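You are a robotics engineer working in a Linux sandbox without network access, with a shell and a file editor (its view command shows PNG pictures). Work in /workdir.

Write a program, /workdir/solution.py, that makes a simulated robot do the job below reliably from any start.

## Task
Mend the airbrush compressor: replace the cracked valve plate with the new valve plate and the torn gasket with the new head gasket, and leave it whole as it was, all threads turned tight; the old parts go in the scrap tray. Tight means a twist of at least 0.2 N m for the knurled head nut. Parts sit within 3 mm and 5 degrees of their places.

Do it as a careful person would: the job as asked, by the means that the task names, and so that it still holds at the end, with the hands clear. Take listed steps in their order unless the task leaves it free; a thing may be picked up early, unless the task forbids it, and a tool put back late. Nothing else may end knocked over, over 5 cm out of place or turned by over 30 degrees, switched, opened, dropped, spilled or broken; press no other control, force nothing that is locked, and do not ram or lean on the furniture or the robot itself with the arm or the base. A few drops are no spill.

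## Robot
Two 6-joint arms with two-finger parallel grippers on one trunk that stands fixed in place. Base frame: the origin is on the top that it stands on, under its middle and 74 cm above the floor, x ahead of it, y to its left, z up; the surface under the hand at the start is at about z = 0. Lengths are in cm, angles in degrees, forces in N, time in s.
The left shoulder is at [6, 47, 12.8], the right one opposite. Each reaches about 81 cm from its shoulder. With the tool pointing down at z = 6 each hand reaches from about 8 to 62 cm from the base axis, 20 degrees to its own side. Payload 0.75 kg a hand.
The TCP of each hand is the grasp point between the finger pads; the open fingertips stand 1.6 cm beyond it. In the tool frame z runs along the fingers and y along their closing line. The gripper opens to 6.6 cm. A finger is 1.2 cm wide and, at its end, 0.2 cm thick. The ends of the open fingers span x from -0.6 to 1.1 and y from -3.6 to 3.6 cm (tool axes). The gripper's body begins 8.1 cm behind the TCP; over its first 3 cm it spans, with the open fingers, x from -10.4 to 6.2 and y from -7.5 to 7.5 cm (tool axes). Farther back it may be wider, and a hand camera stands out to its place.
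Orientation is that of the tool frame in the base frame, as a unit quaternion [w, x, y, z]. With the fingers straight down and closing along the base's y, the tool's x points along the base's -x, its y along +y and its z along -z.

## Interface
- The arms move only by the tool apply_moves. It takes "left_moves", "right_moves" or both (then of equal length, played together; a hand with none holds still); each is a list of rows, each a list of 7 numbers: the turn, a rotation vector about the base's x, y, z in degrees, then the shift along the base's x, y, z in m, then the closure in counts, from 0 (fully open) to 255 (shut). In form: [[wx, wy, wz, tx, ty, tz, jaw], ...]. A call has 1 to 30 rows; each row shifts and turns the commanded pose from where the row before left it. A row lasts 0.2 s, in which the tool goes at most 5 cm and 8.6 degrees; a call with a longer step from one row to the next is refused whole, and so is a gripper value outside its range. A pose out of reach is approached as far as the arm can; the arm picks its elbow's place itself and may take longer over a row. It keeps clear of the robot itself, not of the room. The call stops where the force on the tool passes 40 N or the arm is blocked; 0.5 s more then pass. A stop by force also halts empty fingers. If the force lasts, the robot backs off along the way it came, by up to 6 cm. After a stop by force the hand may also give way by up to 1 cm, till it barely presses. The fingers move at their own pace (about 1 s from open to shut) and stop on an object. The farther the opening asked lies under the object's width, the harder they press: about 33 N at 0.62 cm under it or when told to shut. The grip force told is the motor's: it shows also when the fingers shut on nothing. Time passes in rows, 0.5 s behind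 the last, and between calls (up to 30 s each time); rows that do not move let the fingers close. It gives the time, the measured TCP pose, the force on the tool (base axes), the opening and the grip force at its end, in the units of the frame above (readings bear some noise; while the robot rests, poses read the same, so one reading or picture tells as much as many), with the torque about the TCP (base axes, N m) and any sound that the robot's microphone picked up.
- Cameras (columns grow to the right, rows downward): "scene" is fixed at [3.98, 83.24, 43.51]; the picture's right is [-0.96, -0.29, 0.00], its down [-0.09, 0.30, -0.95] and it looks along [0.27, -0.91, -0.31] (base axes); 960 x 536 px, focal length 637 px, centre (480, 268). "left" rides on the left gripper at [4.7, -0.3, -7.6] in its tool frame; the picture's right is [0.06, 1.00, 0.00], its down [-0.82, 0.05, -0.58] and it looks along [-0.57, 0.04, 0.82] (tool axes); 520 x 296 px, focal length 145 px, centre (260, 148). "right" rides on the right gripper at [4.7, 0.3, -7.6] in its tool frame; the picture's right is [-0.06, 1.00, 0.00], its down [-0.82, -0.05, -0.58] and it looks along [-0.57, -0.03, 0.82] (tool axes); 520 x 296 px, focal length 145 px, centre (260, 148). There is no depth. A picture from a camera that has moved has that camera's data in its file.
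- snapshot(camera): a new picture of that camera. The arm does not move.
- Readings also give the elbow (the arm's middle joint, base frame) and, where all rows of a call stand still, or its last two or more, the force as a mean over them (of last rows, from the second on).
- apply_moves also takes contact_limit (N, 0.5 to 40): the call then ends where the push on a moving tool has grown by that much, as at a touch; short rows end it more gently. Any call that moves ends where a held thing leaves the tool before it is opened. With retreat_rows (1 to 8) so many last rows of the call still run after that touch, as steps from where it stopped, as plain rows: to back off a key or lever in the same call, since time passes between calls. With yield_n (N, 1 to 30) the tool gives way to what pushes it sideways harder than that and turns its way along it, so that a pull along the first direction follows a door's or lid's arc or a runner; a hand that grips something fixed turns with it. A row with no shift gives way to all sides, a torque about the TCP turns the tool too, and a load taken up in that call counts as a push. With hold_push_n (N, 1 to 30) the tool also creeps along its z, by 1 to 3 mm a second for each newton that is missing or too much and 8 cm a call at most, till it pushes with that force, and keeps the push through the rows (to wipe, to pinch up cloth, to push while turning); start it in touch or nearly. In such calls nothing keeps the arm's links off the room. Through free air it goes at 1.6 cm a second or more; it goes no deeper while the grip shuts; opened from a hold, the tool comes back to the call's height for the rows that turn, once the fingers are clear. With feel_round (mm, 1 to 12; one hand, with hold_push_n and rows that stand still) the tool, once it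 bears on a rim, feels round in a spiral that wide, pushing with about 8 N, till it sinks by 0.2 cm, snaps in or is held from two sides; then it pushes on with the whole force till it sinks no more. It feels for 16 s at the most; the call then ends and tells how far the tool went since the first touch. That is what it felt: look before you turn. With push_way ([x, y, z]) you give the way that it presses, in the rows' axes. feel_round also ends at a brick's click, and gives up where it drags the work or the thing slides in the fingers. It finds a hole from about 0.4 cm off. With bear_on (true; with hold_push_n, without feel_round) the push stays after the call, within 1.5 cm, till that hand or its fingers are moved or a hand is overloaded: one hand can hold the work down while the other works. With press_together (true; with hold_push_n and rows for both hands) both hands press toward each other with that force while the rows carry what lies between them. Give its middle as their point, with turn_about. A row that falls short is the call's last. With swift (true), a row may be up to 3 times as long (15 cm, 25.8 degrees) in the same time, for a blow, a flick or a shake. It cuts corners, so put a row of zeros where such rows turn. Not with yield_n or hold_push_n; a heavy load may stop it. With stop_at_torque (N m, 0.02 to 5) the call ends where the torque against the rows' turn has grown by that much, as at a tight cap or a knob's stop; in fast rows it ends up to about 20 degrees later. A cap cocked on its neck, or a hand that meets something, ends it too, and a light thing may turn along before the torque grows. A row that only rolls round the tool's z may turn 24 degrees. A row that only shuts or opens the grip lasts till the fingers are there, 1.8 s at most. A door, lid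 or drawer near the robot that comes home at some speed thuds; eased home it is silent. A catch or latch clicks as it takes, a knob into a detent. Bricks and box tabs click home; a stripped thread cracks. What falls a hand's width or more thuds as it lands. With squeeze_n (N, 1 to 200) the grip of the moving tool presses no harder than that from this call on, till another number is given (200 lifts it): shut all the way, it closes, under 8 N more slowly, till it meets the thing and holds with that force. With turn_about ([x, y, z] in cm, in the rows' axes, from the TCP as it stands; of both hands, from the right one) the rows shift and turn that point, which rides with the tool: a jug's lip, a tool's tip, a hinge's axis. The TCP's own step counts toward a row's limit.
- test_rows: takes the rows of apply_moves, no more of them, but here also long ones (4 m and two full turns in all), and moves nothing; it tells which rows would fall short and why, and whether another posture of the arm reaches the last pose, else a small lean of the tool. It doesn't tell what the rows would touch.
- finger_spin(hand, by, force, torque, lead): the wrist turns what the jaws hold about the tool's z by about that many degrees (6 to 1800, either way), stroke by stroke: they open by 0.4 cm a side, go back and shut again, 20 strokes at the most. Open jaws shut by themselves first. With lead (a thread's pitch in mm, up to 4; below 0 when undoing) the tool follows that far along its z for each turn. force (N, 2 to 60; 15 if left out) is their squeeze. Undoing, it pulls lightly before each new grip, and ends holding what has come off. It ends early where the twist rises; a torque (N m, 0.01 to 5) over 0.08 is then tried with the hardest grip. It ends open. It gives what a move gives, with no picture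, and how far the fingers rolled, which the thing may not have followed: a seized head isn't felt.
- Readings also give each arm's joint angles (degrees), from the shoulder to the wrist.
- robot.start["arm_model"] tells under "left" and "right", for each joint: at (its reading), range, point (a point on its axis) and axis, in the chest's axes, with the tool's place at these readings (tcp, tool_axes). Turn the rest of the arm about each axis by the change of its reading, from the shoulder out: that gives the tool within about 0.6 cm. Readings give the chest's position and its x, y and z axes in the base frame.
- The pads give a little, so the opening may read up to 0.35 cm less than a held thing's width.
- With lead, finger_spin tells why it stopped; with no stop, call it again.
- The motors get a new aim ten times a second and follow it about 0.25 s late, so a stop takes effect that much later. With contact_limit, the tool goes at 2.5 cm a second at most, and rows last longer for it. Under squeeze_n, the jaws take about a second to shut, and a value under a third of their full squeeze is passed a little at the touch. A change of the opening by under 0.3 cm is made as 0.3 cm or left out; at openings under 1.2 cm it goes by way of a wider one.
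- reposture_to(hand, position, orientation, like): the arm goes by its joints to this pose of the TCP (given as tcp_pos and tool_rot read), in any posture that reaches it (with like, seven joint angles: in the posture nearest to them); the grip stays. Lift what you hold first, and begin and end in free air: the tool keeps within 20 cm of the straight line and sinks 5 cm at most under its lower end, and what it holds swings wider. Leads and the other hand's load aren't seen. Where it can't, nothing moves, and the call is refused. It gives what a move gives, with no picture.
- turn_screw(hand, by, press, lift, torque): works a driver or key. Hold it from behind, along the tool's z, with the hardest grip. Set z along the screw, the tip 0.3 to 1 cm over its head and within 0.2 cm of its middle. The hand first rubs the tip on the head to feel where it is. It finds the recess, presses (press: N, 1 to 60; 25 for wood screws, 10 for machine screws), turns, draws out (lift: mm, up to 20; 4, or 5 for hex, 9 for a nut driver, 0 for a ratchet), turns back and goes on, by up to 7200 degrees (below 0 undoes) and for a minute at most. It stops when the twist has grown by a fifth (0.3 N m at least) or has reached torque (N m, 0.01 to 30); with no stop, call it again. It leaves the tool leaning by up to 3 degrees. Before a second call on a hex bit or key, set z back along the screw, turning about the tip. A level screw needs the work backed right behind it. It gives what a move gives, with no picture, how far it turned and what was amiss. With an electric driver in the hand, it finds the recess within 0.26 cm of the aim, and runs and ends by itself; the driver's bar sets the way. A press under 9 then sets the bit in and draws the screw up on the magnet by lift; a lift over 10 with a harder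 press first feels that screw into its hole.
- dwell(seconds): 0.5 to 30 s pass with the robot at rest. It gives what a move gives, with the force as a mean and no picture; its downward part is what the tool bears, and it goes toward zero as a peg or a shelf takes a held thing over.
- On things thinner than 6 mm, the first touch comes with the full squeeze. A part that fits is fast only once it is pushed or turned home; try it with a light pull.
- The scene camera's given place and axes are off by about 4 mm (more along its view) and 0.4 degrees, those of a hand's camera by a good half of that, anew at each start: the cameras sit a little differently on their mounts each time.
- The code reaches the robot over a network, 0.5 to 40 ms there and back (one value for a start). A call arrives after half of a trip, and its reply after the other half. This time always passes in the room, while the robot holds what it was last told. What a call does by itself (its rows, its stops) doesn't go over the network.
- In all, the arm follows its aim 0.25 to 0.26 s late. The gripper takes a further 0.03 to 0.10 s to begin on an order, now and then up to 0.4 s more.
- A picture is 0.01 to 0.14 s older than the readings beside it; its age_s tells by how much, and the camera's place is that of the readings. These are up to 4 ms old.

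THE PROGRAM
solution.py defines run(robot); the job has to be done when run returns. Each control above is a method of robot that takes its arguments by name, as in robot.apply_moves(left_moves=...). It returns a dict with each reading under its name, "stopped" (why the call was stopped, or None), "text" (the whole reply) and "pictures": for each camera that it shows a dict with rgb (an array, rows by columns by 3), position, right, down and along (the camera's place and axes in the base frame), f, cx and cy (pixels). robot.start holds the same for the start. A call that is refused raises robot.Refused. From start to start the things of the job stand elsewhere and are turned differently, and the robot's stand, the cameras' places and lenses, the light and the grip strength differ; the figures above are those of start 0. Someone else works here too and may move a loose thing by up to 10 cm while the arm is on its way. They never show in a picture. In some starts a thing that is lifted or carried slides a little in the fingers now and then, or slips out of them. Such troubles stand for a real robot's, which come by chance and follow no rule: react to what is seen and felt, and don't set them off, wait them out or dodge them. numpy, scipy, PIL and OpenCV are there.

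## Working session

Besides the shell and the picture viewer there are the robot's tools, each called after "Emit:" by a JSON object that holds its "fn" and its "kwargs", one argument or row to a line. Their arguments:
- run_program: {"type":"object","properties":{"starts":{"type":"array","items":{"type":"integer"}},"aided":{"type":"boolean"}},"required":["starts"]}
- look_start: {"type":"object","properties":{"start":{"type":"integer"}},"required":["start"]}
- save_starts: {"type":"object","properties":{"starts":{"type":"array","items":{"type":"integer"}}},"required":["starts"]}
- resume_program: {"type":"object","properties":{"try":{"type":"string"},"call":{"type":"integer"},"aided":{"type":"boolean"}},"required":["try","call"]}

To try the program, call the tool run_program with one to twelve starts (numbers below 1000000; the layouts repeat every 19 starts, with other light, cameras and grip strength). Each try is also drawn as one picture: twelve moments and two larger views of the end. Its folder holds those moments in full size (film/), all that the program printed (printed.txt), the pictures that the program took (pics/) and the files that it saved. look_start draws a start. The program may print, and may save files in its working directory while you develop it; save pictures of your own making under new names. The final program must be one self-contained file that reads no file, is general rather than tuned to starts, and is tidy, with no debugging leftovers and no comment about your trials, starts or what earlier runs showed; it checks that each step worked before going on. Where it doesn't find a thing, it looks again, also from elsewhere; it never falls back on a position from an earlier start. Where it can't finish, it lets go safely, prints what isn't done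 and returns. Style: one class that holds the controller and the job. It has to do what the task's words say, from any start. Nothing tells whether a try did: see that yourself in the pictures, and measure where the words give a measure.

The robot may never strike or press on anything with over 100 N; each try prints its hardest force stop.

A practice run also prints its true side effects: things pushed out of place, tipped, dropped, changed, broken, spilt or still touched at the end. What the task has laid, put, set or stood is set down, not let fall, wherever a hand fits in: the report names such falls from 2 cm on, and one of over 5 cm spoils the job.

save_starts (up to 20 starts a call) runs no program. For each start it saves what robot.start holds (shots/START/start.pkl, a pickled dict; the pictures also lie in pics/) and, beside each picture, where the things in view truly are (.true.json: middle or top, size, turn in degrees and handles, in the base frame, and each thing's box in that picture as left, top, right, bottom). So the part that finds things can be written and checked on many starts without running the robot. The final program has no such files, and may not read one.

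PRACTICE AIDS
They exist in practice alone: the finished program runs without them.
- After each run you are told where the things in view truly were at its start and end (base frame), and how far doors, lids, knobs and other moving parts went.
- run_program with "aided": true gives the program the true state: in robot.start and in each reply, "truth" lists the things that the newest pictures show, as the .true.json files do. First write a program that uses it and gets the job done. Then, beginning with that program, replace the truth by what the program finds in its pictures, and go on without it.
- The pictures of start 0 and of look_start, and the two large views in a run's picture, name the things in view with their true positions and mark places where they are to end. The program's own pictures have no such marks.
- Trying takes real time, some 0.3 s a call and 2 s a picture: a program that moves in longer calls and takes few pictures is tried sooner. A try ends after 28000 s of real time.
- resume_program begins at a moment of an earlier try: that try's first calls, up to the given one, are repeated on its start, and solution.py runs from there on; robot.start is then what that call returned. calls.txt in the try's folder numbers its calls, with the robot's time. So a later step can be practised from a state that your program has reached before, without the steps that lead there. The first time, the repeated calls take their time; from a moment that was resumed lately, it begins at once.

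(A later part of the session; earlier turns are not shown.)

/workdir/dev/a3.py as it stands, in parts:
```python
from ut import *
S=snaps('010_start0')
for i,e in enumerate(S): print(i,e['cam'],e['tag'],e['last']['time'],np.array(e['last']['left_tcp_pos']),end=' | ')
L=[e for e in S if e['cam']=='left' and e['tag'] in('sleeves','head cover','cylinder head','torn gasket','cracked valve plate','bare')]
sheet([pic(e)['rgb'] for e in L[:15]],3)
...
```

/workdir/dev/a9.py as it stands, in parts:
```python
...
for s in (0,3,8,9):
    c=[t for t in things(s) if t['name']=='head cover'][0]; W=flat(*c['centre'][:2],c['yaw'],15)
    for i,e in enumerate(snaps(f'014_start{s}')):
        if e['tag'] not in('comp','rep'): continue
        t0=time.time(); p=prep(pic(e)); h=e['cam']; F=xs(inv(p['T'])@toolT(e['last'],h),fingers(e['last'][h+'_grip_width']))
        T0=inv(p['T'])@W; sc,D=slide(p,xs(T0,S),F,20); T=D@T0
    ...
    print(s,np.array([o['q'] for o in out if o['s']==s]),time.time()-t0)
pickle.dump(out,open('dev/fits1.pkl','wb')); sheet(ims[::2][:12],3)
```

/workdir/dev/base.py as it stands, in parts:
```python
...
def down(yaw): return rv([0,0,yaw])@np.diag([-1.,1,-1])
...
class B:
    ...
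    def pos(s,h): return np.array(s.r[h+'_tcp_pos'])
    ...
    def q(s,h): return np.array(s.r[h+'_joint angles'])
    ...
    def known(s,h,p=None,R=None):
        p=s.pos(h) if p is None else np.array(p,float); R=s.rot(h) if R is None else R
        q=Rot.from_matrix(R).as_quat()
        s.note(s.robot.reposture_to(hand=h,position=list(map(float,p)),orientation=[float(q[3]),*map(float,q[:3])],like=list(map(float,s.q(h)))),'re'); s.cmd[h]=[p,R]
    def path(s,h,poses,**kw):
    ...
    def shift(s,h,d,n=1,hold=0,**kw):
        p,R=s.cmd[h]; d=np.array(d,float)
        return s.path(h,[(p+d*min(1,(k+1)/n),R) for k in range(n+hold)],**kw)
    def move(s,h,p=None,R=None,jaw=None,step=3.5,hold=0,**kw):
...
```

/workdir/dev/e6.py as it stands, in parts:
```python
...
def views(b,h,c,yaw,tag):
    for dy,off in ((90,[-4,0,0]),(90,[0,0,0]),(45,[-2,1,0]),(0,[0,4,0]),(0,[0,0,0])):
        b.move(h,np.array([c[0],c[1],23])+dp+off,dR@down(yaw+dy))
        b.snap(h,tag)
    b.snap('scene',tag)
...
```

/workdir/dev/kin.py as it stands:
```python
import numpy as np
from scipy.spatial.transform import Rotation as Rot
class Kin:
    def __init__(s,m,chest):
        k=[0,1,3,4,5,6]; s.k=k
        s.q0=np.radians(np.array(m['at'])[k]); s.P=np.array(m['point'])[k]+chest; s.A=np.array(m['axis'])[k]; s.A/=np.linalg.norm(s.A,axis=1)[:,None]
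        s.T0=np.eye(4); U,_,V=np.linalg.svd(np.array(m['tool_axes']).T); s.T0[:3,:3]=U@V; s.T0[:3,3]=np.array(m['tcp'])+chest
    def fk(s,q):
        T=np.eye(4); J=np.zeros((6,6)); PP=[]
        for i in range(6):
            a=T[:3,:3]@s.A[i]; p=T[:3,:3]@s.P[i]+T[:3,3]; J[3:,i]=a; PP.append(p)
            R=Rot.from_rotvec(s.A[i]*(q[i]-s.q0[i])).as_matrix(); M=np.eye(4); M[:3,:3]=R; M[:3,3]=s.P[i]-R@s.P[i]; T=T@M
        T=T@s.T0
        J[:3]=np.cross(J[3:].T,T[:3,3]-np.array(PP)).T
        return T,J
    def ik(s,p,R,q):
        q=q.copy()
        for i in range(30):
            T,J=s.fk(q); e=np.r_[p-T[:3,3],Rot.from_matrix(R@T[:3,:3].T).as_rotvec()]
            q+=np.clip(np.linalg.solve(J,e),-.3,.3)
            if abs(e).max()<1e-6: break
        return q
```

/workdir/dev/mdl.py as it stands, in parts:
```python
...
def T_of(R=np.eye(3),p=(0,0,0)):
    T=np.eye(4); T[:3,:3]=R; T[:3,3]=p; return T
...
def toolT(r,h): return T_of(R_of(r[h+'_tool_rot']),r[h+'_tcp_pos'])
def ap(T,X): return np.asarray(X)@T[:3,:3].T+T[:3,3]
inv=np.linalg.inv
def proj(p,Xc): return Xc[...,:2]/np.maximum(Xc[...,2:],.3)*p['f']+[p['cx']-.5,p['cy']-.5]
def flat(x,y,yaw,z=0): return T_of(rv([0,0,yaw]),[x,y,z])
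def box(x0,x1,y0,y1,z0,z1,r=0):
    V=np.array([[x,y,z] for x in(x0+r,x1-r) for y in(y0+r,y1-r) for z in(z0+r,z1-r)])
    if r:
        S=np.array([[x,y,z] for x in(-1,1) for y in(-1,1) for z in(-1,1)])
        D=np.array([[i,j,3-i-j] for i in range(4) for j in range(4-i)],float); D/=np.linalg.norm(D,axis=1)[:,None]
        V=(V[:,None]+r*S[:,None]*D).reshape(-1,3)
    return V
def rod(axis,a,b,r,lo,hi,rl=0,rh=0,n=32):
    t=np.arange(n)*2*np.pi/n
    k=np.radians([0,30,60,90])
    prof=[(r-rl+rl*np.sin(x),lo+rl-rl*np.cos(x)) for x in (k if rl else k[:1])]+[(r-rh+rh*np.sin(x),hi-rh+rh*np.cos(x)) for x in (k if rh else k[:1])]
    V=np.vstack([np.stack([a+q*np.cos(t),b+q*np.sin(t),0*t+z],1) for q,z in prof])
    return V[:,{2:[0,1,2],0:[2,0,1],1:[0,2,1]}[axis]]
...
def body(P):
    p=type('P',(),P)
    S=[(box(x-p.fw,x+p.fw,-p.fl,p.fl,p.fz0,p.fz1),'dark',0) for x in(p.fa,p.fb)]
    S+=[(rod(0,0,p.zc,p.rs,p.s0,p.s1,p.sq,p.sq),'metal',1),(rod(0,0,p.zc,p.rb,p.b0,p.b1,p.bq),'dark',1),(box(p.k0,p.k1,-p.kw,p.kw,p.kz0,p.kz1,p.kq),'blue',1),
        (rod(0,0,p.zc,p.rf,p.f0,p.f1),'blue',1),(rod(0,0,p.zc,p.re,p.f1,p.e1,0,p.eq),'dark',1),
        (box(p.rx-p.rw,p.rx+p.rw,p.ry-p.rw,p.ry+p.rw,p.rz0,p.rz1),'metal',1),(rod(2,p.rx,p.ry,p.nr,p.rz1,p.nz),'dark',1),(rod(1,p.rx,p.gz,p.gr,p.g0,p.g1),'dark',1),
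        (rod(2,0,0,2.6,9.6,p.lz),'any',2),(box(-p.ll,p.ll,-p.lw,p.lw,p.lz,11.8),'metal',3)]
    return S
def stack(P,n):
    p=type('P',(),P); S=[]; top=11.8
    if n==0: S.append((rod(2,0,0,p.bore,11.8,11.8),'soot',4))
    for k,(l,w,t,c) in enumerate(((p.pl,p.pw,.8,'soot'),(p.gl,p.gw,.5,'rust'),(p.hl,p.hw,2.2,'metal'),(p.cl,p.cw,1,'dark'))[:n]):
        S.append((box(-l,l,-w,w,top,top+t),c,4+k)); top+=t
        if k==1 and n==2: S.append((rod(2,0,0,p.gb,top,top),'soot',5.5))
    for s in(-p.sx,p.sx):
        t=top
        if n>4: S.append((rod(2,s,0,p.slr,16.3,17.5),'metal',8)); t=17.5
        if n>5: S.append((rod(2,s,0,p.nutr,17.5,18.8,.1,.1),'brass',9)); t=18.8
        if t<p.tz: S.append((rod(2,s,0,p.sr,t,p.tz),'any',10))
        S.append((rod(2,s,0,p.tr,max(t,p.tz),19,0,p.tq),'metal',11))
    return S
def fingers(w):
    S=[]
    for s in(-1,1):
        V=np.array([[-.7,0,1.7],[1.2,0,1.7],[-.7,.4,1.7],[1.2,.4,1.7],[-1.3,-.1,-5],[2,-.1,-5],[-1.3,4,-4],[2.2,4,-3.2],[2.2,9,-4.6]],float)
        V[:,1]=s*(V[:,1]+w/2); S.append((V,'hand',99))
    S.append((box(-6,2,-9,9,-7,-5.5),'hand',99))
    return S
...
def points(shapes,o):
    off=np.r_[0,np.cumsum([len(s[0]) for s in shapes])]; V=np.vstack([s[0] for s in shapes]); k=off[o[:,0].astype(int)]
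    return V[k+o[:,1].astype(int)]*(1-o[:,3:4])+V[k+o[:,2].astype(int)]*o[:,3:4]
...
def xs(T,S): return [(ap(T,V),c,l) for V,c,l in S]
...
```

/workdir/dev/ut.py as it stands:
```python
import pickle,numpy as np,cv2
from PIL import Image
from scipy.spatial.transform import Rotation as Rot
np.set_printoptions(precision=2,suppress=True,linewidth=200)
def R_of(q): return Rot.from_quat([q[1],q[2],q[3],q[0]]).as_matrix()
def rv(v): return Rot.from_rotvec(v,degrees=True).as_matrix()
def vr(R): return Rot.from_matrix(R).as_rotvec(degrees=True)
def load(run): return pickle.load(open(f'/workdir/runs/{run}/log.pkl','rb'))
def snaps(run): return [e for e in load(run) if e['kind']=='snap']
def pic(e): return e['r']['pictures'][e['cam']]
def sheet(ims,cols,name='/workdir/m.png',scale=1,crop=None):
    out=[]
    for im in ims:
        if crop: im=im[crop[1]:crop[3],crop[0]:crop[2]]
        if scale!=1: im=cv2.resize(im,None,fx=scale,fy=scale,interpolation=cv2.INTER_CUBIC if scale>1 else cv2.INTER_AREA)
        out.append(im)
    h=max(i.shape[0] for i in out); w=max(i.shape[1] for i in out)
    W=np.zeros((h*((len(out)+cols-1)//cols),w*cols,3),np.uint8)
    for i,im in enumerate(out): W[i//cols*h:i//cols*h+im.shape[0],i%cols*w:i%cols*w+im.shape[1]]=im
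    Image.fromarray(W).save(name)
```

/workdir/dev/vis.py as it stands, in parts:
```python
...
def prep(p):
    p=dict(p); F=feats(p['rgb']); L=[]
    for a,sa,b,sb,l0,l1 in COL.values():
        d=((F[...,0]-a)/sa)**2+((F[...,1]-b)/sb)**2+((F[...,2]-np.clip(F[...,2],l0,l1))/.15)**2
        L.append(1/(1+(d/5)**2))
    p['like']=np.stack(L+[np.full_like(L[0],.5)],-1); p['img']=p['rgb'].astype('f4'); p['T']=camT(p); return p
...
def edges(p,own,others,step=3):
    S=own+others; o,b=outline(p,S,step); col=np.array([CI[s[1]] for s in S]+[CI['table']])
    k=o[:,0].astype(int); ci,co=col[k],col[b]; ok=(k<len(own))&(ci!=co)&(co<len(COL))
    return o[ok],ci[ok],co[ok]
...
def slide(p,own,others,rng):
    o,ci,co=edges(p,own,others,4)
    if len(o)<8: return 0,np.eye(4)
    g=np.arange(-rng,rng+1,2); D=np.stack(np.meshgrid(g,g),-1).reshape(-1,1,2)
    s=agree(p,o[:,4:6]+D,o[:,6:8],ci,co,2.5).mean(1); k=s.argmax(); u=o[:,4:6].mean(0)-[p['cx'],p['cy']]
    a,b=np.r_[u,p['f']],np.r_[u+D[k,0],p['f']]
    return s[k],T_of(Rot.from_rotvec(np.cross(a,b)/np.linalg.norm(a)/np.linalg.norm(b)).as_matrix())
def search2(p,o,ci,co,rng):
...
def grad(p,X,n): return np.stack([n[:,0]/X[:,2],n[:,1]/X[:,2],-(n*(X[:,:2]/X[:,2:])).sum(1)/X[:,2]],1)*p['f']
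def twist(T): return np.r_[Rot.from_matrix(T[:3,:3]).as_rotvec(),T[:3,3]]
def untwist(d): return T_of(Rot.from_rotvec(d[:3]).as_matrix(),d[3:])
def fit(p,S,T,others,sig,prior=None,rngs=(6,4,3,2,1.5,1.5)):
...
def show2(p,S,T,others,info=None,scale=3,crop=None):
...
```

View /workdir/m.png

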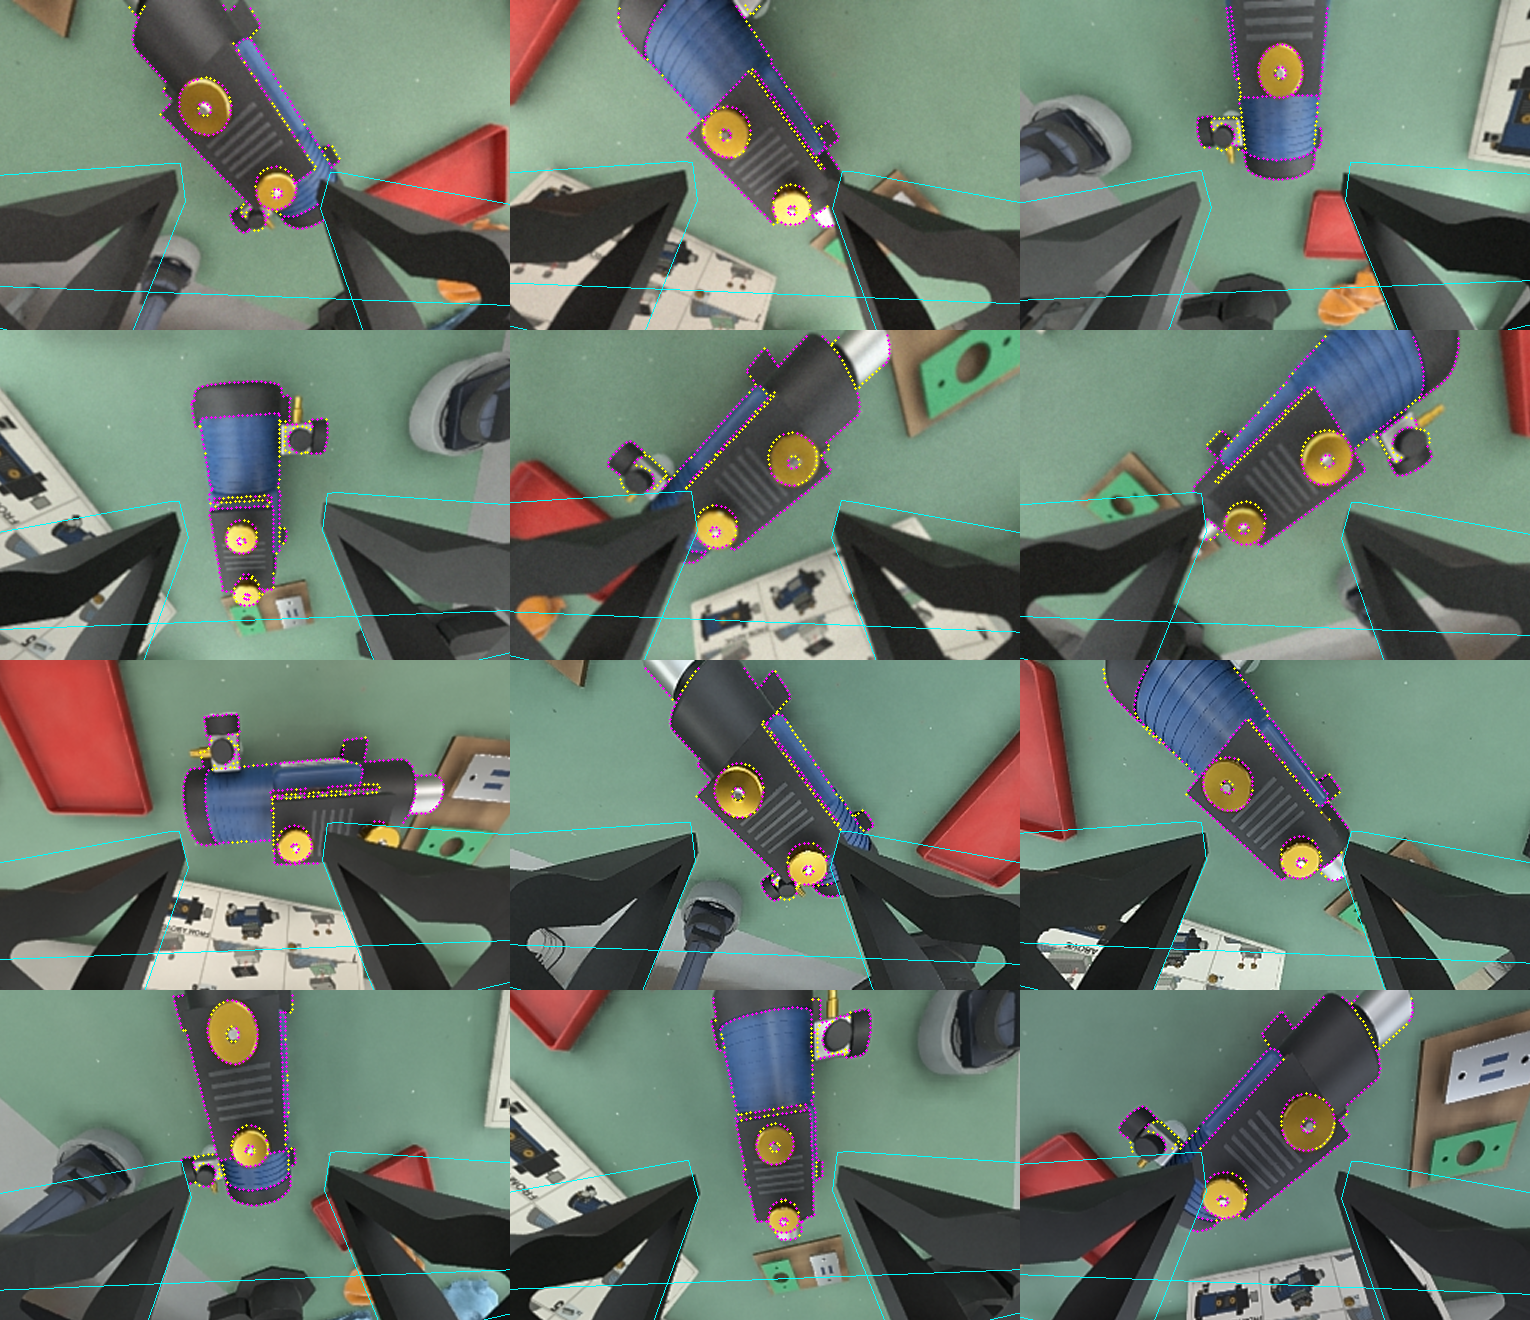

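```bash
cd /workdir/dev; python - <<'E'
s=open('mdl.py').read()
s=s.replace("S.append((box(-l,l,-w,w,top,top+t),c,4+k)); top+=t","S.append((box(-l,l,-w,w,top,top+t),c if k==min(n,4)-1 else 'any',4+k)); top+=t")
s=s.replace("(rod(2,0,0,2.6,9.6,p.lz),'any',2),(box(-p.ll,p.ll,-p.lw,p.lw,p.lz,11.8),'metal',3)]","(rod(2,0,0,2.6,9.6,p.lz),'any',2)]")
s=s.replace("    if n==0: S.append((rod(2,0,0,p.bore","    S.append((box(-p.ll,p.ll,-p.lw,p.lw,p.lz,11.8),'any' if n else 'metal',3))\n    if n==0: S.append((rod(2,0,0,p.bore")
open('mdl.py','w').write(s)
E
cat > a10.py <<'E'
from vis import *
import sys,os,time
P=pickle.load(open('P1.pkl','rb')); P.update(rf=4.4,fz0=1.4,b1=-4.4,f0=4.4,lz=11.4)
mk=lambda P,n:xs(T_of(p=[0,0,-15]),body(P)+stack(P,n))
fits=pickle.load(open('fits1.pkl','rb')); views=[]
def view(e,n,T=None,W=None):
    p=prep(pic(e)); h=e['cam']; F=xs(inv(p['T'])@toolT(e['last'],h),fingers(e['last'][h+'_grip_width'])); S=mk(P,n)
    p['like']=p['like'].astype('f2')
    if T is None:
        T0=inv(p['T'])@W; sc,D=slide(p,xs(T0,S),F,20); T,q,info=fit(p,S,D@T0,F,np.array([4,4,6,2,2,1.]),rngs=(8,6,4,3,2,1.5,1.5)); print('%.2f'%q,end=' ')
    views.append([p,T,F,n])
for s in (0,3,8,9):
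    L=snaps(f'014_start{s}')
    for o in fits:
        if o['s']==s and o['tag']=='comp': view(L[o['i']],6,o['T'])
N={'sleeves':5,'head cover':4,'cylinder head':3,'torn gasket':2,'cracked valve plate':1,'bare':0}
for e in snaps('010_start0'):
    if e['cam']=='left' and e['tag'] in N: view(e,N[e['tag']],W=flat(29.3,2.7,-106,15))
free='zc rb b0 b1 bq rs s0 s1 k0 k1 kw kz1 kq rf f1 re e1 eq fa fb fw fl fz1 rx ry rw rz1 nr nz gr gz g0 g1 nutr slr ll lw bore sx tr cl cw hl hw gl gw pl pw gb'.split()
for it,rng in enumerate((3,2.5,2,2,1.5,1.5)):
    SS={n:(mk(P,n),[mk({**P,k:P[k]+.01},n) for k in free]) for n in range(7)}; nf=len(free); H=np.zeros((nf,nf)); B=np.zeros(nf); rs=[]; back=[]
    for p,T,F,nn in views:
        S,dS=SS[nn]; o,ci,co=edges(p,xs(T,S),F); m,w0=search2(p,o,ci,co,rng); n=o[:,6:8]
        X0=points(S,o); X=ap(T,X0); r=((proj(p,X)-m)*n).sum(1); g=grad(p,X,n)@T[:3,:3]; J=np.c_[np.cross(X0,g),g]
        K=np.stack([((points(d,o)-X0)/.01*g).sum(1) for d in dS],1); w=w0/(1+(r/(rng*.3))**2)*(1 if nn==6 else 3)
        A=inv(J.T@(J*w[:,None])+1e-3*np.eye(6)); C=J.T@(K*w[:,None]); b=J.T@(w*r)
        H+=K.T@(K*w[:,None])-C.T@A@C; B+=K.T@(w*r)-C.T@A@b; back.append((A,C,b)); rs.append(np.median(abs(r[w0>.3])))
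    H+=np.eye(nf)*100; H[free.index('sx'),free.index('sx')]+=1e8; d=-np.linalg.solve(H,B)
    for k,f in enumerate(free): P[f]+=d[k]*1.3
    for v,(A,C,b) in zip(views,back): v[1]=v[1]@untwist(-1.3*A@(b+C@d))
    print(rng,np.mean(rs))
print({k:round(float(P[k]),2) for k in free}); pickle.dump(P,open('P2.pkl','wb'))
sheet([show2(v[0],mk(P,v[3]),v[1],v[2],scale=2.6,crop=(160,0,360,190)) for v in views[-30:] if 1][1::5][:3]+[show2(v[0],mk(P,v[3]),v[1],v[2],scale=2.6,crop=(160,0,360,190)) for v in views[-30:]][4::5],3)
E
python a10.py
```

```text
0.53 0.50 0.48 0.49 0.61 0.58 0.53 0.53 0.53 0.65 0.57 0.57 0.53 0.57 0.64 0.50 0.50 0.48 0.48 0.54 0.52 0.54 0.49 0.54 0.56 0.54 0.53 0.47 0.53 0.52 3 0.3046319154576389
2.5 0.25148232997264913
2 0.2340836667481979
2 0.2261222081968217
1.5 0.22015287940242131
1.5 0.2135423145908286
{'zc': 5.93, 'rb': 3.98, 'b0': -10.28, 'b1': -4.62, 'bq': 0.55, 'rs': 2.06, 's0': -14.3, 's1': -11.23, 'k0': -4.57, 'k1': 4.3, 'kw': 4.17, 'kz1': 9.88, 'kq': 0.61, 'rf': 4.46, 'f1': 11.59, 're': 4.59, 'e1': 14.23, 'eq': 0.66, 'fa': -6.01, 'fb': 12.1, 'fw': 1.42, 'fl': 6.04, 'fz1': 1.61, 'rx': 9.25, 'ry': -6.15, 'rw': 1.38, 'rz1': 8.41, 'nr': 1.05, 'nz': 10.05, 'gr': 1.66, 'gz': 7.38, 'g0': -9.03, 'g1': -7.57, 'nutr': 1.28, 'slr': 0.81, 'll': 4.12, 'lw': 2.21, 'bore': 1.64, 'sx': 3.1, 'tr': 0.29, 'cl': 4.6, 'cw': 2.79, 'hl': 4.44, 'hw': 2.63, 'gl': 4.71, 'gw': 2.85, 'pl': 4.41, 'pw': 2.41, 'gb': 1.7}
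```

View /workdir/m.png

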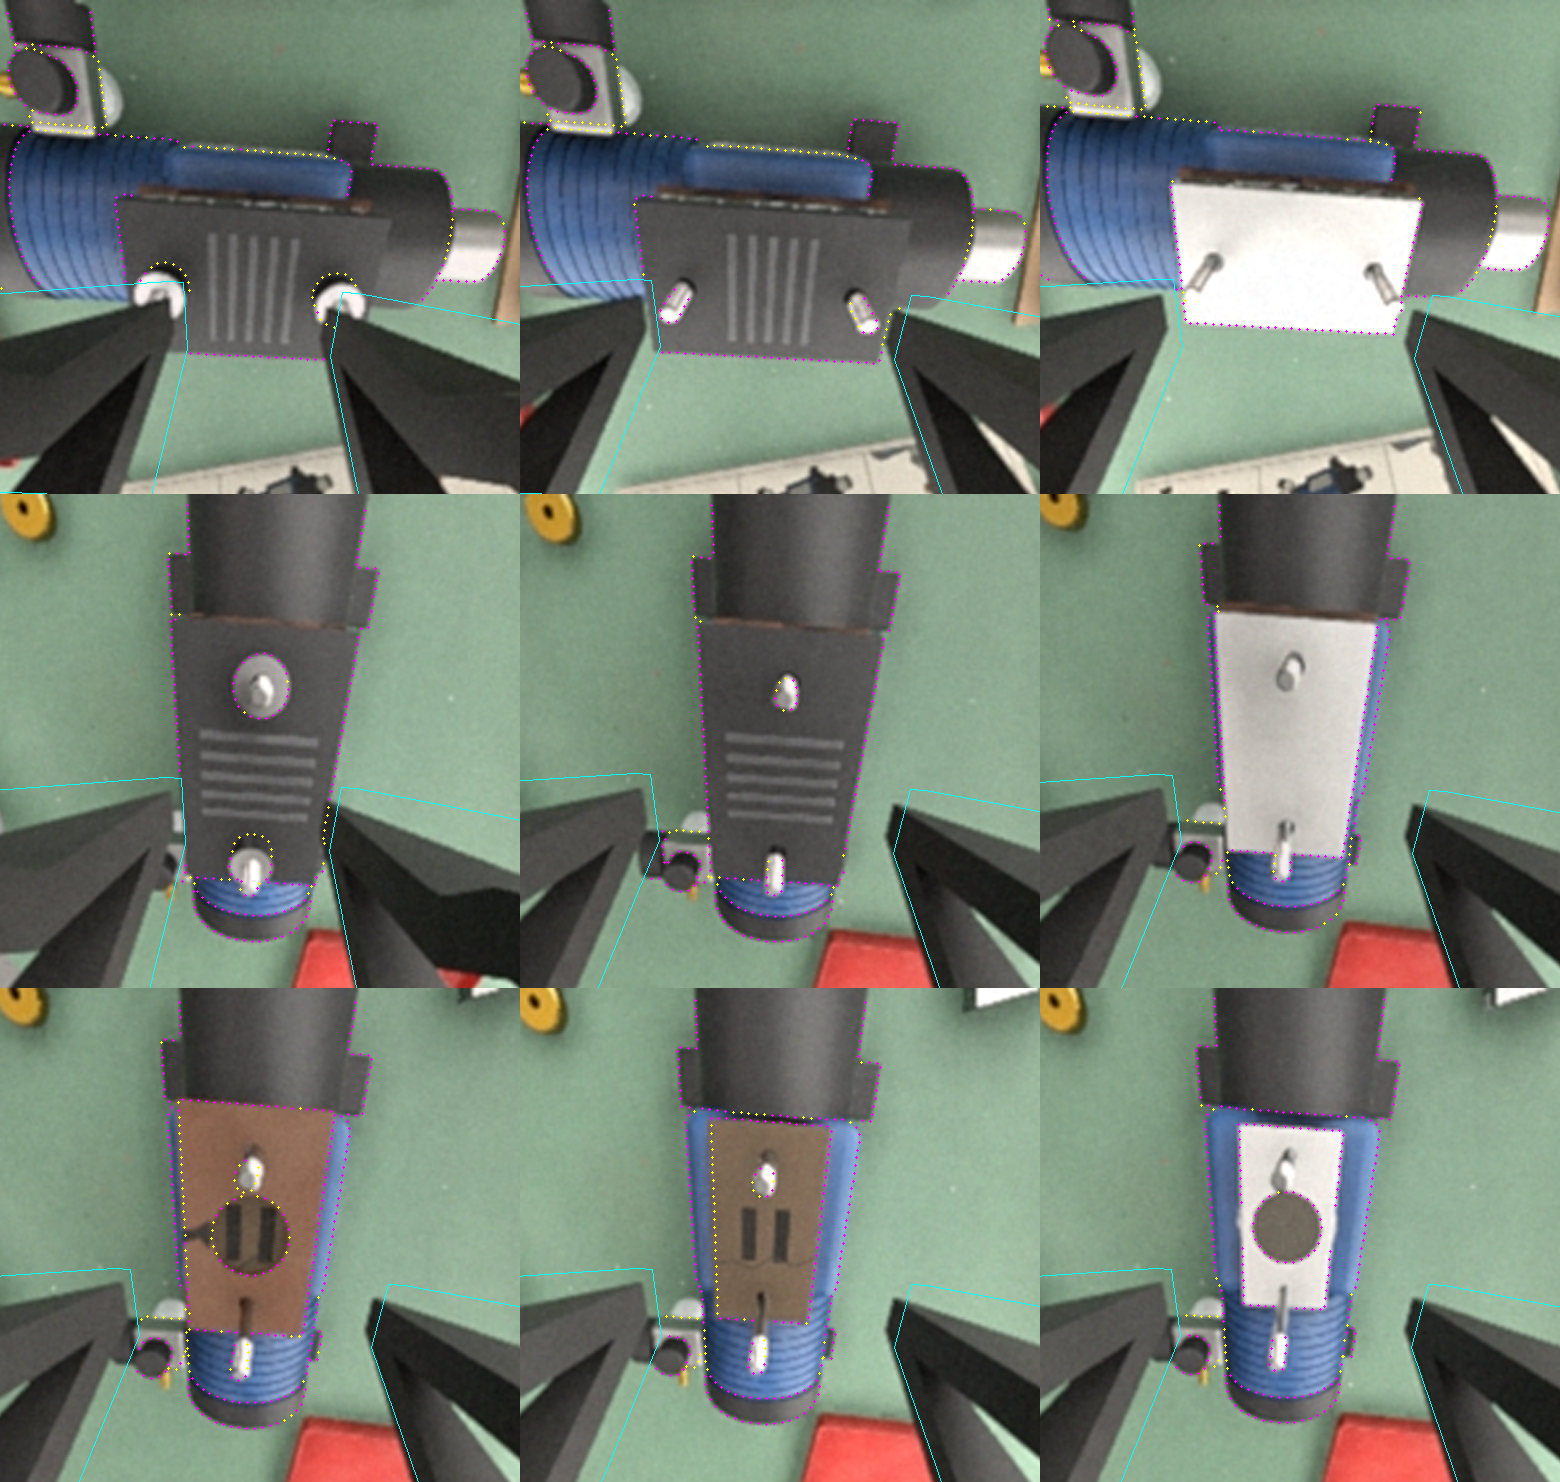

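```bash
cd /workdir/dev; cat > a11.py <<'E'
from vis import *
P=pickle.load(open('P2.pkl','rb')); S=xs(T_of(p=[0,0,-15]),body(P)+stack(P,6))
fits=pickle.load(open('fits1.pkl','rb'))
for s in (0,3,8,9):
    L=snaps(f'014_start{s}')
    for o in fits:
        if o['s']!=s: continue
        e=L[o['i']]; p=prep(pic(e)); h=e['cam']; F=xs(inv(p['T'])@toolT(e['last'],h),fingers(e['last'][h+'_grip_width']))
        o['T'],o['q'],info=fit(p,S,o['T'],F,np.array([9,9,9,2,2,2.]),rngs=(3,2,1.5,1.5,1.5)); o['H']=info['H']; o['cam']=p['T']; o['last']=e['last']
pickle.dump(fits,open('fits2.pkl','wb'))
print(pic(e)['position'],pic(e)['right'],pic(e).keys())
E
python a11.py; cat > a12.py <<'E'
from vis import *
from kin import Kin
from scipy.optimize import least_squares
fits=pickle.load(open('fits2.pkl','rb'))
for s in (0,3,8,9):
  st=pickle.load(open(f'/workdir/shots/{s}/start.pkl','rb'))
  for h in('left','right'):
    K=Kin(st['arm_model'][h],np.array(st['chest position'])); V=[o for o in fits if o['s']==s and o['h']==h]
    Ms=[inv(toolT(o['last'],h))@o['cam'] for o in V]; M=Ms[0]@untwist(np.mean([twist(inv(Ms[0])@m) for m in Ms],0))
    for o in V:
        o['tool']=o['cam']@inv(M); o['qq']=K.ik(o['tool'][:3,3],o['tool'][:3,:3],np.radians(np.array(o['last'][h+'_joint angles'])[K.k])); o['L']=np.linalg.cholesky(o['H']).T
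    def pred(x,o): return inv(K.fk(o['qq']+np.radians(x[:6]))[0]@untwist(np.r_[np.radians(x[6:9]),x[9:12]])@M)@o['W']@untwist(np.r_[0,0,np.radians(x[12]),x[13:16]])
    def res(x): return np.concatenate([o['L']@twist(inv(o['T'])@pred(x,o)) for o in V]+[x/np.array([3]*6+[.5]*3+[.3]*3+[.5,.1,.1,.1])])
    x=least_squares(res,np.zeros(16),loss='soft_l1').x
    E=np.array([twist(inv(o['T']@T_of(p=[0,0,4]))@pred(x,o)@T_of(p=[0,0,4])) for o in V]); E[:,:3]*=57.3; E[:,3:]*=10
    rep=np.array([o['tag']=='rep' for o in V])
    print(s,h,'joints',x[:6],'mount',x[6:12],'obj',x[12:]); print('   rms all',E[~rep].std(0),'rep',E[rep].std(0),'same pose',E[rep][::2].std(0),'M sd',np.std([twist(inv(M)@m) for m in Ms],0)*[57,57,57,10,10,10])
    if s==0 and h=='left': print(E)
E
python a12.py
```

```text
[27.15 -5.31 30.19] [-0.92 -0.4   0.02] dict_keys(['position', 'right', 'down', 'along', 'f', 'cx', 'cy', 'age_s', 'rgb'])
0 left joints [ 0.32 -0.62 -0.12  0.39 -1.74  2.  ] mount [-0.07  0.14 -0.05  0.07  0.32 -0.33] obj [-0.47  0.12  0.33  0.29]
   rms all [0.1  0.05 0.08 0.15 0.24 0.25] rep [0.1  0.07 0.05 0.22 0.22 0.26] same pose [0.04 0.04 0.04 0.12 0.14 0.26] M sd [0.06 0.05 0.06 0.24 0.25 0.13]
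[[-0.08 -0.01  0.13 -0.3   0.15  0.34]
 [-0.02 -0.05 -0.04  0.05 -0.09 -0.13]
 [-0.15 -0.02 -0.    0.23  0.67  0.31]
 [ 0.04 -0.01  0.02  0.1  -0.21  0.28]
 [ 0.09  0.04  0.08 -0.15  0.07 -0.01]
 [-0.03 -0.08 -0.06 -0.02 -0.1  -0.3 ]
 [-0.13 -0.03 -0.08 -0.24  0.28 -0.29]
 [-0.13 -0.08 -0.05  0.08  0.12 -0.24]
 [-0.04 -0.04 -0.08  0.03  0.06  0.39]
 [-0.13 -0.08 -0.13 -0.09  0.06  0.01]
 [ 0.17  0.01 -0.05 -0.13 -0.13 -0.25]
 [ 0.06 -0.19 -0.09 -0.12 -0.11  0.23]
 [-0.13 -0.03  0.12 -0.25  0.49 -0.05]
 [ 0.02 -0.03  0.01  0.02 -0.04 -0.26]
 [ 0.04 -0.01  0.02  0.02 -0.21 -0.12]
 [ 0.12 -0.07  0.06 -0.26 -0.06 -0.  ]
 [-0.02 -0.05  0.06 -0.16 -0.15 -0.14]
 [-0.08 -0.07 -0.05  0.55  0.35  0.25]
 [-0.04 -0.    0.09 -0.04  0.05 -0.49]
 [-0.15 -0.02 -0.01  0.17  0.12 -0.17]
 [ 0.02  0.02 -0.01  0.16 -0.08  0.25]
 [-0.07 -0.04 -0.07  0.02  0.63 -0.53]
 [-0.02  0.01  0.01 -0.09 -0.12 -0.3 ]
 [-0.34 -0.25  0.01  0.03  0.34  0.38]
 [ 0.06 -0.05  0.05  0.02  0.18 -0.2 ]
 [ 0.02 -0.16  0.1  -0.55 -0.29  0.39]
 [-0.    0.08  0.09  0.06 -0.08 -0.02]
 [-0.18 -0.09 -0.01  0.05  0.19 -0.02]
 [ 0.03  0.02  0.02  0.08 -0.02 -0.14]
 [ 0.07 -0.    0.08 -0.32  0.19  0.04]
 [-0.    0.03 -0.02  0.25  0.05 -0.04]
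 [ 0.03 -0.02  0.16 -0.11  0.15 -0.13]
 [ 0.01 -0.04  0.03 -0.13 -0.23 -0.03]
 [ 0.01  0.03  0.07  0.03 -0.09 -0.12]
 [ 0.12 -0.    0.01 -0.01  0.23  0.53]]
0 right joints [-0.34 -0.1   0.06  0.22  0.78 -0.5 ] mount [-0.19  0.18 -0.01  0.05  0.23 -0.02] obj [-0.99  0.09 -0.03 -0.01]
   rms all [0.16 0.14 0.11 0.29 0.29 0.53] rep [0.09 0.11 0.07 0.27 0.23 0.35] same pose [0.04 0.05 0.06 0.14 0.2  0.28] M sd [0.06 0.06 0.06 0.48 0.32 0.22]
3 left joints [ 0.01 -0.7   0.02 -1.42  2.09  0.21] mount [-0.07  0.31 -0.01  0.11 -0.08 -0.29] obj [ 0.45 -0.64 -0.04  0.62]
   rms all [0.06 0.17 0.22 0.67 0.34 1.44] rep [0.13 0.13 0.21 0.58 0.99 0.4 ] same pose [0.1  0.11 0.22 0.67 1.13 0.38] M sd [0.05 0.06 0.06 0.24 0.23 0.23]
3 right joints [ 0.35  0.24 -0.88 -0.14  0.5   0.44] mount [ 0.02  0.16  0.01  0.12  0.14 -0.27] obj [ 0.23 -0.07  0.06  0.28]
   rms all [0.17 0.15 0.11 0.55 0.5  0.97] rep [0.14 0.13 0.25 0.61 0.8  0.6 ] same pose [0.16 0.12 0.28 0.74 0.92 0.47] M sd [0.06 0.06 0.07 0.33 0.46 0.34]
8 left joints [-0.63  0.09 -0.28  1.36  0.94 -0.73] mount [-0.09  0.22  0.02  0.2  -0.09 -0.4 ] obj [0.28 0.12 0.06 0.07]
   rms all [0.1  0.15 0.06 0.19 0.27 0.75] rep [0.07 0.06 0.07 0.22 0.19 0.31] same pose [0.04 0.07 0.05 0.19 0.19 0.31] M sd [0.04 0.06 0.04 0.23 0.19 0.19]
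8 right joints [ 0.44  0.35 -0.22 -2.12  0.81 -0.5 ] mount [-0.02 -0.02 -0.01  0.29 -0.09 -0.23] obj [-0.46  0.08 -0.02 -0.1 ]
   rms all [0.07 0.07 0.08 0.23 0.15 0.34] rep [0.09 0.08 0.07 0.19 0.33 0.3 ] same pose [0.04 0.06 0.06 0.21 0.3  0.28] M sd [0.06 0.05 0.05 0.46 0.3  0.25]
9 left joints [-0.84  0.01 -0.48  1.85  0.65 -0.24] mount [-0.1   0.05  0.01  0.11  0.42 -0.07] obj [ 0.37  0.2  -0.01  0.07]
   rms all [0.08 0.08 0.08 0.21 0.21 0.29] rep [0.07 0.07 0.06 0.28 0.17 0.27] same pose [0.08 0.04 0.04 0.3  0.18 0.23] M sd [0.07 0.08 0.07 0.2  0.29 0.2 ]
9 right joints [ 2.03  0.77 -0.77 -3.64 -2.69  2.05] mount [-0.01  0.2   0.05  0.2  -0.05 -0.44] obj [ 1.04 -0.07  0.6  -0.03]
   rms all [0.18 0.12 0.24 0.26 0.42 0.72] rep [0.07 0.06 0.07 0.18 0.21 0.31] same pose [0.08 0.05 0.04 0.22 0.24 0.18] M sd [0.06 0.08 0.06 0.34 0.24 0.3 ]
```

```bash
cd /workdir; cat > dev/e11.py <<'E'
def go(b):
    rng=np.random.default_rng(2); h='left'; st=b.robot.start
    K=Kin(st['arm_model'][h],np.array(st['chest position']))
    b.known('right',[28,-35,32],down(0)); R=down(-100); c=np.array([33,5,25.]); b.known(h,c+[0,3,5],R); b.go(h,c,R,n=3)
    def qof(p,R): return K.ik(p,R,np.radians(b.q(h)[K.k]))
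    out=[]
    for k in range(4):
        # P2: closed loop descent
        t=c+rng.normal(size=3)*[.2,.2,0]; b.move(h,b.cmd[h][0]+[0,0,c[2]+2-b.pos(h)[2]]); L=[]
        for i in range(14):
            e=t-b.pos(h); b.shift(h,[.7*e[0],.7*e[1],-.15]); L.append(10*(b.pos(h)-t))
        print('P2',np.round(np.hypot(*np.array(L).T[:2]),1),np.round(np.array(L)[:,2]))
    for k in range(4):
        t=c+rng.normal(size=3)*[.2,.2,0]; L=[]
        for i in range(8):
            e=t-b.pos(h); b.shift(h,e*[.7,.7,.5],hold=2); L.append(10*(b.pos(h)-t))
        for i in range(3): b.shift(h,[0,0,-.2],hold=2); L.append(10*(b.pos(h)-t))
        print('P1',np.round(np.hypot(*np.array(L).T[:2]),1),np.round(np.array(L)[:,2]))
    amp=np.radians([.8,2,2,1.2,1.2,0])
    for k in range(4):
        t=c+rng.normal(size=3)*[.2,.2,0]; L=[]
        for i in range(4):
            p=b.cmd[h][0]+(t-b.pos(h))*(i>0 or 1); q=qof(p,b.cmd[h][1]); Ts=[K.fk(q+amp*[1,1,-1,1,1,1]*(1-j/12)*(-1)**j)[0] for j in range(13)]
            b.path(h,[(T[:3,3],T[:3,:3]) for T in Ts]); L.append(10*(b.pos(h)-t))
        for i in range(3): b.shift(h,[0,0,-.2],hold=2); L.append(10*(b.pos(h)-t))
        print('P3',np.round(np.hypot(*np.array(L).T[:2]),1),np.round(np.array(L)[:,2]))
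    for k in range(4):
        t=c+rng.normal(size=3)*[.2,.2,0]; L=[]
        for i in range(4):
            p=b.cmd[h][0]+(t-b.pos(h)); b.move(h,p+[0,0,2.5]); b.shift(h,[0,0,-2.5],n=8); L.append(10*(b.pos(h)-t))
        for i in range(3): b.shift(h,[0,0,-.2],hold=2); L.append(10*(b.pos(h)-t))
        print('P4',np.round(np.hypot(*np.array(L).T[:2]),1),np.round(np.array(L)[:,2]))
E
cat dev/base.py dev/kin.py dev/e11.py > solution.py
```

```text
(no output)
```

Emit:
{"fn": "run_program", "kwargs": {
  "starts": [3,9],
  "aided": true
}}

```text
start 3: the program ran to its end; ended at 229 s after 182 calls; force stops 0; side effects: none; picture: runs/015_start3/film.png
truly, at the start (base frame, cm): airbrush compressor middle [26.2, 1.9, 9.5], turned -78.0 degrees; valve plate middle [22.2, 25.9, 2.0], turned -86.0 degrees; head gasket middle [31.8, 26.5, 1.9], turned -86.0 degrees; cylinder head middle [27.7, 2.2, 14.2], turned -78.0 degrees; head cover middle [27.7, 2.2, 15.9], turned -78.0 degrees; spacer sleeve middle [27.1, 5.3, 16.9], turned -78.0 degrees; spacer sleeve middle [28.4, -0.8, 16.9], turned -78.0 degrees; knurled head nut middle [27.1, 5.3, 18.1], turned -78.0 degrees; knurled head nut middle [28.4, -0.8, 18.1], turned -78.0 degrees; cracked valve plate middle [27.7, 2.2, 12.2], turned -78.0 degrees; torn gasket middle [27.7, 2.2, 12.8], turned -78.0 degrees; scrap tray inside top [25.5, -28.1, 0.4], turned -82.0 degrees; spares board middle [27.0, 26.2, 0.8], turned -86.0 degrees; scrap tray middle [25.5, -28.1, 1.3], turned -82.0 degrees; compressor leaflet middle [56.7, -2.3, 13.3], turned -94.0 degrees
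truly, at the end (base frame, cm): airbrush compressor middle [26.2, 1.9, 9.5], turned -78.0 degrees; valve plate middle [22.2, 25.9, 2.0], turned -86.0 degrees; head gasket middle [31.8, 26.5, 1.9], turned -86.0 degrees; cylinder head middle [27.7, 2.2, 14.2], turned -78.0 degrees; head cover middle [27.7, 2.2, 15.9], turned -78.0 degrees; spacer sleeve middle [27.1, 5.3, 16.9], turned -78.0 degrees; spacer sleeve middle [28.4, -0.8, 16.9], turned -78.0 degrees; knurled head nut middle [27.1, 5.3, 18.1], turned -78.0 degrees; knurled head nut middle [28.4, -0.8, 18.1], turned -78.0 degrees; cracked valve plate middle [27.7, 2.2, 12.2], turned -78.0 degrees; torn gasket middle [27.7, 2.2, 12.8], turned -78.0 degrees; scrap tray inside top [25.5, -28.1, 0.4], turned -82.0 degrees; compressor leaflet middle [56.7, -2.3, 13.3], turned -94.0 degrees; scrap tray middle [25.5, -28.1, 1.3], turned -82.0 degrees; spares board middle [27.0, 26.2, 0.8], turned -86.0 degrees; polishing cloth middle [28.8, -52.4, 1.7], its own corners [[29.6, -53.3, 0.1], [34.1, -43.9, 0.1], [31.4, -45.2, 3.4], [21.4, -65.6, 0.1]], 26% lying open
P2 [2.9 2.1 1.7 1.2 2.1 3.  1.6 0.6 0.8 0.8 0.7 0.7 0.6 0.8] [28. 26. 26. 25. 20. 12. 10.  8.  6.  5.  4.  2.  2. -0.]
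P2 [5.7 2.1 0.4 0.2 0.5 0.6 0.8 0.8 0.7 0.5 0.8 0.7 0.6 0.6] [18. 17. 15. 15. 12. 11.  9.  9.  6.  5.  4.  2.  1. -1.]
P2 [3.7 2.2 2.9 2.1 1.4 1.5 1.6 1.4 1.7 1.6 1.4 0.7 0.3 0.2] [27. 26. 19. 13. 12. 10.  9.  7.  6.  5.  4.  3.  1. -1.]
P2 [0.2 3.4 0.9 0.4 0.7 0.5 0.4 0.3 0.5 0.8 0.6 0.9 0.5 0.5] [28. 16. 15. 13. 12. 11.  9.  7.  6.  6.  5.  2.  1. -1.]
P1 [4.3 2.8 1.2 1.6 1.3 1.2 1.1 1.2 0.3 1.3 1.7] [ 5.  5.  4.  0. -0. -5. -2.  4.  1. -6. -9.]
P1 [2.9 2.5 1.8 0.1 1.4 1.  0.5 1.1 0.3 0.8 0.8] [-8. -4.  5.  5. -1. -4. -4.  2.  1. -2. -7.]
P1 [3.9 2.4 1.8 1.5 1.9 1.4 0.5 0.9 0.8 1.4 1.8] [  4.   4.   3.   2.   1.  -6.  -4.   1.   1.  -3. -11.]
P1 [2.4 2.1 2.5 2.2 0.9 1.3 1.9 1.7 0.5 1.1 0.9] [ -7.  -5.   2.   4.   4.   3.  -5.  -5.  -6.  -8. -10.]
P3 [2.8 0.2 0.7 0.7 2.1 2.5 2.9] [ 7. -5. -0.  2. -4. -6. -8.]
P3 [1.3 0.8 0.4 0.3 1.1 1.1 1. ] [-1.  5. -3.  5. -1. -6. -8.]
P3 [1.1 2.1 1.5 2.1 2.9 2.1 2.5] [ -0.   3.   4.  -2.  -6. -10. -12.]
P3 [1.3 1.4 0.7 1.1 1.3 1.5 1.5] [ 0.  1. -0.  7.  3. -4. -6.]
P4 [1.1 0.9 0.5 0.8 1.1 0.8 1.1] [-1.  0.  1. -1. -3. -5. -7.]
P4 [2.1 1.4 0.9 0.6 0.3 0.6 0.3] [-2. -1.  1. -0. -3. -5. -7.]
P4 [1.4 1.4 1.2 1.2 1.1 2.  1.5] [ -4.  -4.  -4.  -4.  -4.  -8. -10.]
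P4 [4.5 0.6 0.6 0.9 0.9 1.2 1.3] [ -5.  -4.  -4.  -5.  -7. -10. -11.]

start 9: the program ran to its end; ended at 227 s after 181 calls; force stops 0; side effects: none; picture: runs/015_start9/film.png
truly, at the start (base frame, cm): airbrush compressor middle [26.3, 4.9, 9.5], turned -63.0 degrees; valve plate middle [29.1, 30.1, 2.0], turned -91.0 degrees; head gasket middle [38.7, 29.9, 1.9], turned -91.0 degrees; cylinder head middle [27.7, 5.6, 14.2], turned -63.0 degrees; head cover middle [27.7, 5.6, 15.9], turned -63.0 degrees; spacer sleeve middle [26.3, 8.4, 16.9], turned -63.0 degrees; spacer sleeve middle [29.1, 2.9, 16.9], turned -63.0 degrees; knurled head nut middle [26.3, 8.4, 18.1], turned -63.0 degrees; knurled head nut middle [29.1, 2.9, 18.1], turned -63.0 degrees; cracked valve plate middle [27.7, 5.6, 12.2], turned -63.0 degrees; torn gasket middle [27.7, 5.6, 12.8], turned -63.0 degrees; scrap tray inside top [33.8, -24.6, 0.4], turned -79.0 degrees; polishing cloth middle [33.8, -47.4, 1.7], its own corners [[34.6, -48.3, 0.1], [39.1, -38.9, 0.1], [36.4, -40.2, 3.4], [26.4, -60.6, 0.1]], 26% lying open; spares board middle [33.9, 30.0, 0.8], turned -91.0 degrees; scrap tray middle [33.8, -24.6, 1.3], turned -79.0 degrees; folded t-shirt middle [14.1, -75.3, 3.1], turned -89.0 degrees
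truly, at the end (base frame, cm): airbrush compressor middle [26.3, 4.9, 9.5], turned -63.0 degrees; valve plate middle [29.1, 30.1, 2.0], turned -91.0 degrees; head gasket middle [38.7, 29.9, 1.9], turned -91.0 degrees; cylinder head middle [27.7, 5.6, 14.2], turned -63.0 degrees; head cover middle [27.7, 5.6, 15.9], turned -63.0 degrees; spacer sleeve middle [26.3, 8.4, 16.9], turned -63.0 degrees; spacer sleeve middle [29.1, 2.9, 16.9], turned -63.0 degrees; knurled head nut middle [26.3, 8.4, 18.1], turned -63.0 degrees; knurled head nut middle [29.1, 2.9, 18.1], turned -63.0 degrees; cracked valve plate middle [27.7, 5.6, 12.2], turned -63.0 degrees; torn gasket middle [27.7, 5.6, 12.8], turned -63.0 degrees; scrap tray inside top [33.8, -24.6, 0.4], turned -79.0 degrees; compressor leaflet middle [62.3, 3.4, 13.3], turned -90.0 degrees; polishing cloth middle [33.8, -47.4, 1.7], its own corners [[34.6, -48.3, 0.1], [39.1, -38.9, 0.1], [36.4, -40.2, 3.4], [26.4, -60.6, 0.1]], 26% lying open; scrap tray middle [33.8, -24.6, 1.3], turned -79.0 degrees; spares board middle [33.9, 30.0, 0.8], turned -91.0 degrees
P2 [2.7 1.5 0.6 0.5 1.3 3.9 1.2 0.6 1.  0.7 0.5 0.4 0.5 0.6] [30. 29. 27. 26. 26. 14. 13. 11.  9.  8.  6.  6.  4.  2.]
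P2 [5.2 2.4 1.7 1.8 0.8 0.4 0.4 1.3 0.6 0.7 0.6 0.9 1.1 1.2] [18. 17. 15. 14. 12. 11. 11.  8.  8.  6.  6.  5.  1.  0.]
P2 [4.5 1.5 1.3 3.  1.5 1.2 1.2 1.2 1.6 1.3 1.3 1.1 0.8 0.8] [26. 26. 25. 19. 12. 10.  8.  8.  5.  4.  2.  2. -1. -1.]
P2 [1.1 1.  2.5 1.6 1.3 1.1 1.1 1.  0.6 0.9 0.6 0.6 0.8 1.1] [26. 26. 18. 13. 11.  9.  8.  7.  6.  3.  3.  1. -1. -2.]
P1 [3.8 2.  1.4 1.9 1.2 1.1 1.3 0.4 1.8 2.2 2.4] [ 7.  4.  4. -4. -4. -2.  4.  4. -0. -3. -5.]
P1 [3.8 2.9 1.2 0.9 1.2 1.  0.8 0.3 0.4 0.2 0.6] [-9. -8. -0.  7.  1. -2. -4. -4. -4. -6. -7.]
P1 [4.4 2.3 1.9 1.5 1.4 1.2 1.6 1.8 2.2 2.  2. ] [  4.   3.   2.   1.   1.   0.  -0.  -6. -11. -13. -16.]
P1 [2.9 3.  2.1 1.7 2.  1.5 1.6 2.1 1.  1.3 1.3] [-12.   4.   6.   4.  -4.  -6.  -4.  -1.  -0.  -5.  -7.]
P3 [1.6 2.4 3.5 0.7 2.  2.6 3.1] [ 2. -0.  6. -4. -4. -9. -9.]
P3 [2.9 2.  1.  1.8 2.9 2.7 2.9] [  3.   1.  -2.  -3.  -9. -10. -13.]
P3 [3.4 2.  3.1 1.9 0.9 0.9 1. ] [10. -1. -8.  4.  1. -1. -6.]
P3 [2.  2.2 1.9 1.  1.2 1.7 1.7] [  5.  -2.   1.   1.  -2.  -8. -11.]
P4 [0.3 1.5 0.8 0.9 1.  0.9 1.3] [ 2. -1.  1. -2. -4. -6. -7.]
P4 [1.3 1.6 1.2 1.5 1.9 2.3 2.3] [-0.  0. -0.  1. -3. -5. -6.]
P4 [1.1 2.1 0.1 2.5 2.  1.5 1.4] [ -5.  -4.  -2.  -4.  -6.  -8. -10.]
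P4 [3.9 3.6 1.2 1.3 0.8 1.2 0.8] [-3. -0. -4. -3. -4. -6. -9.]
```

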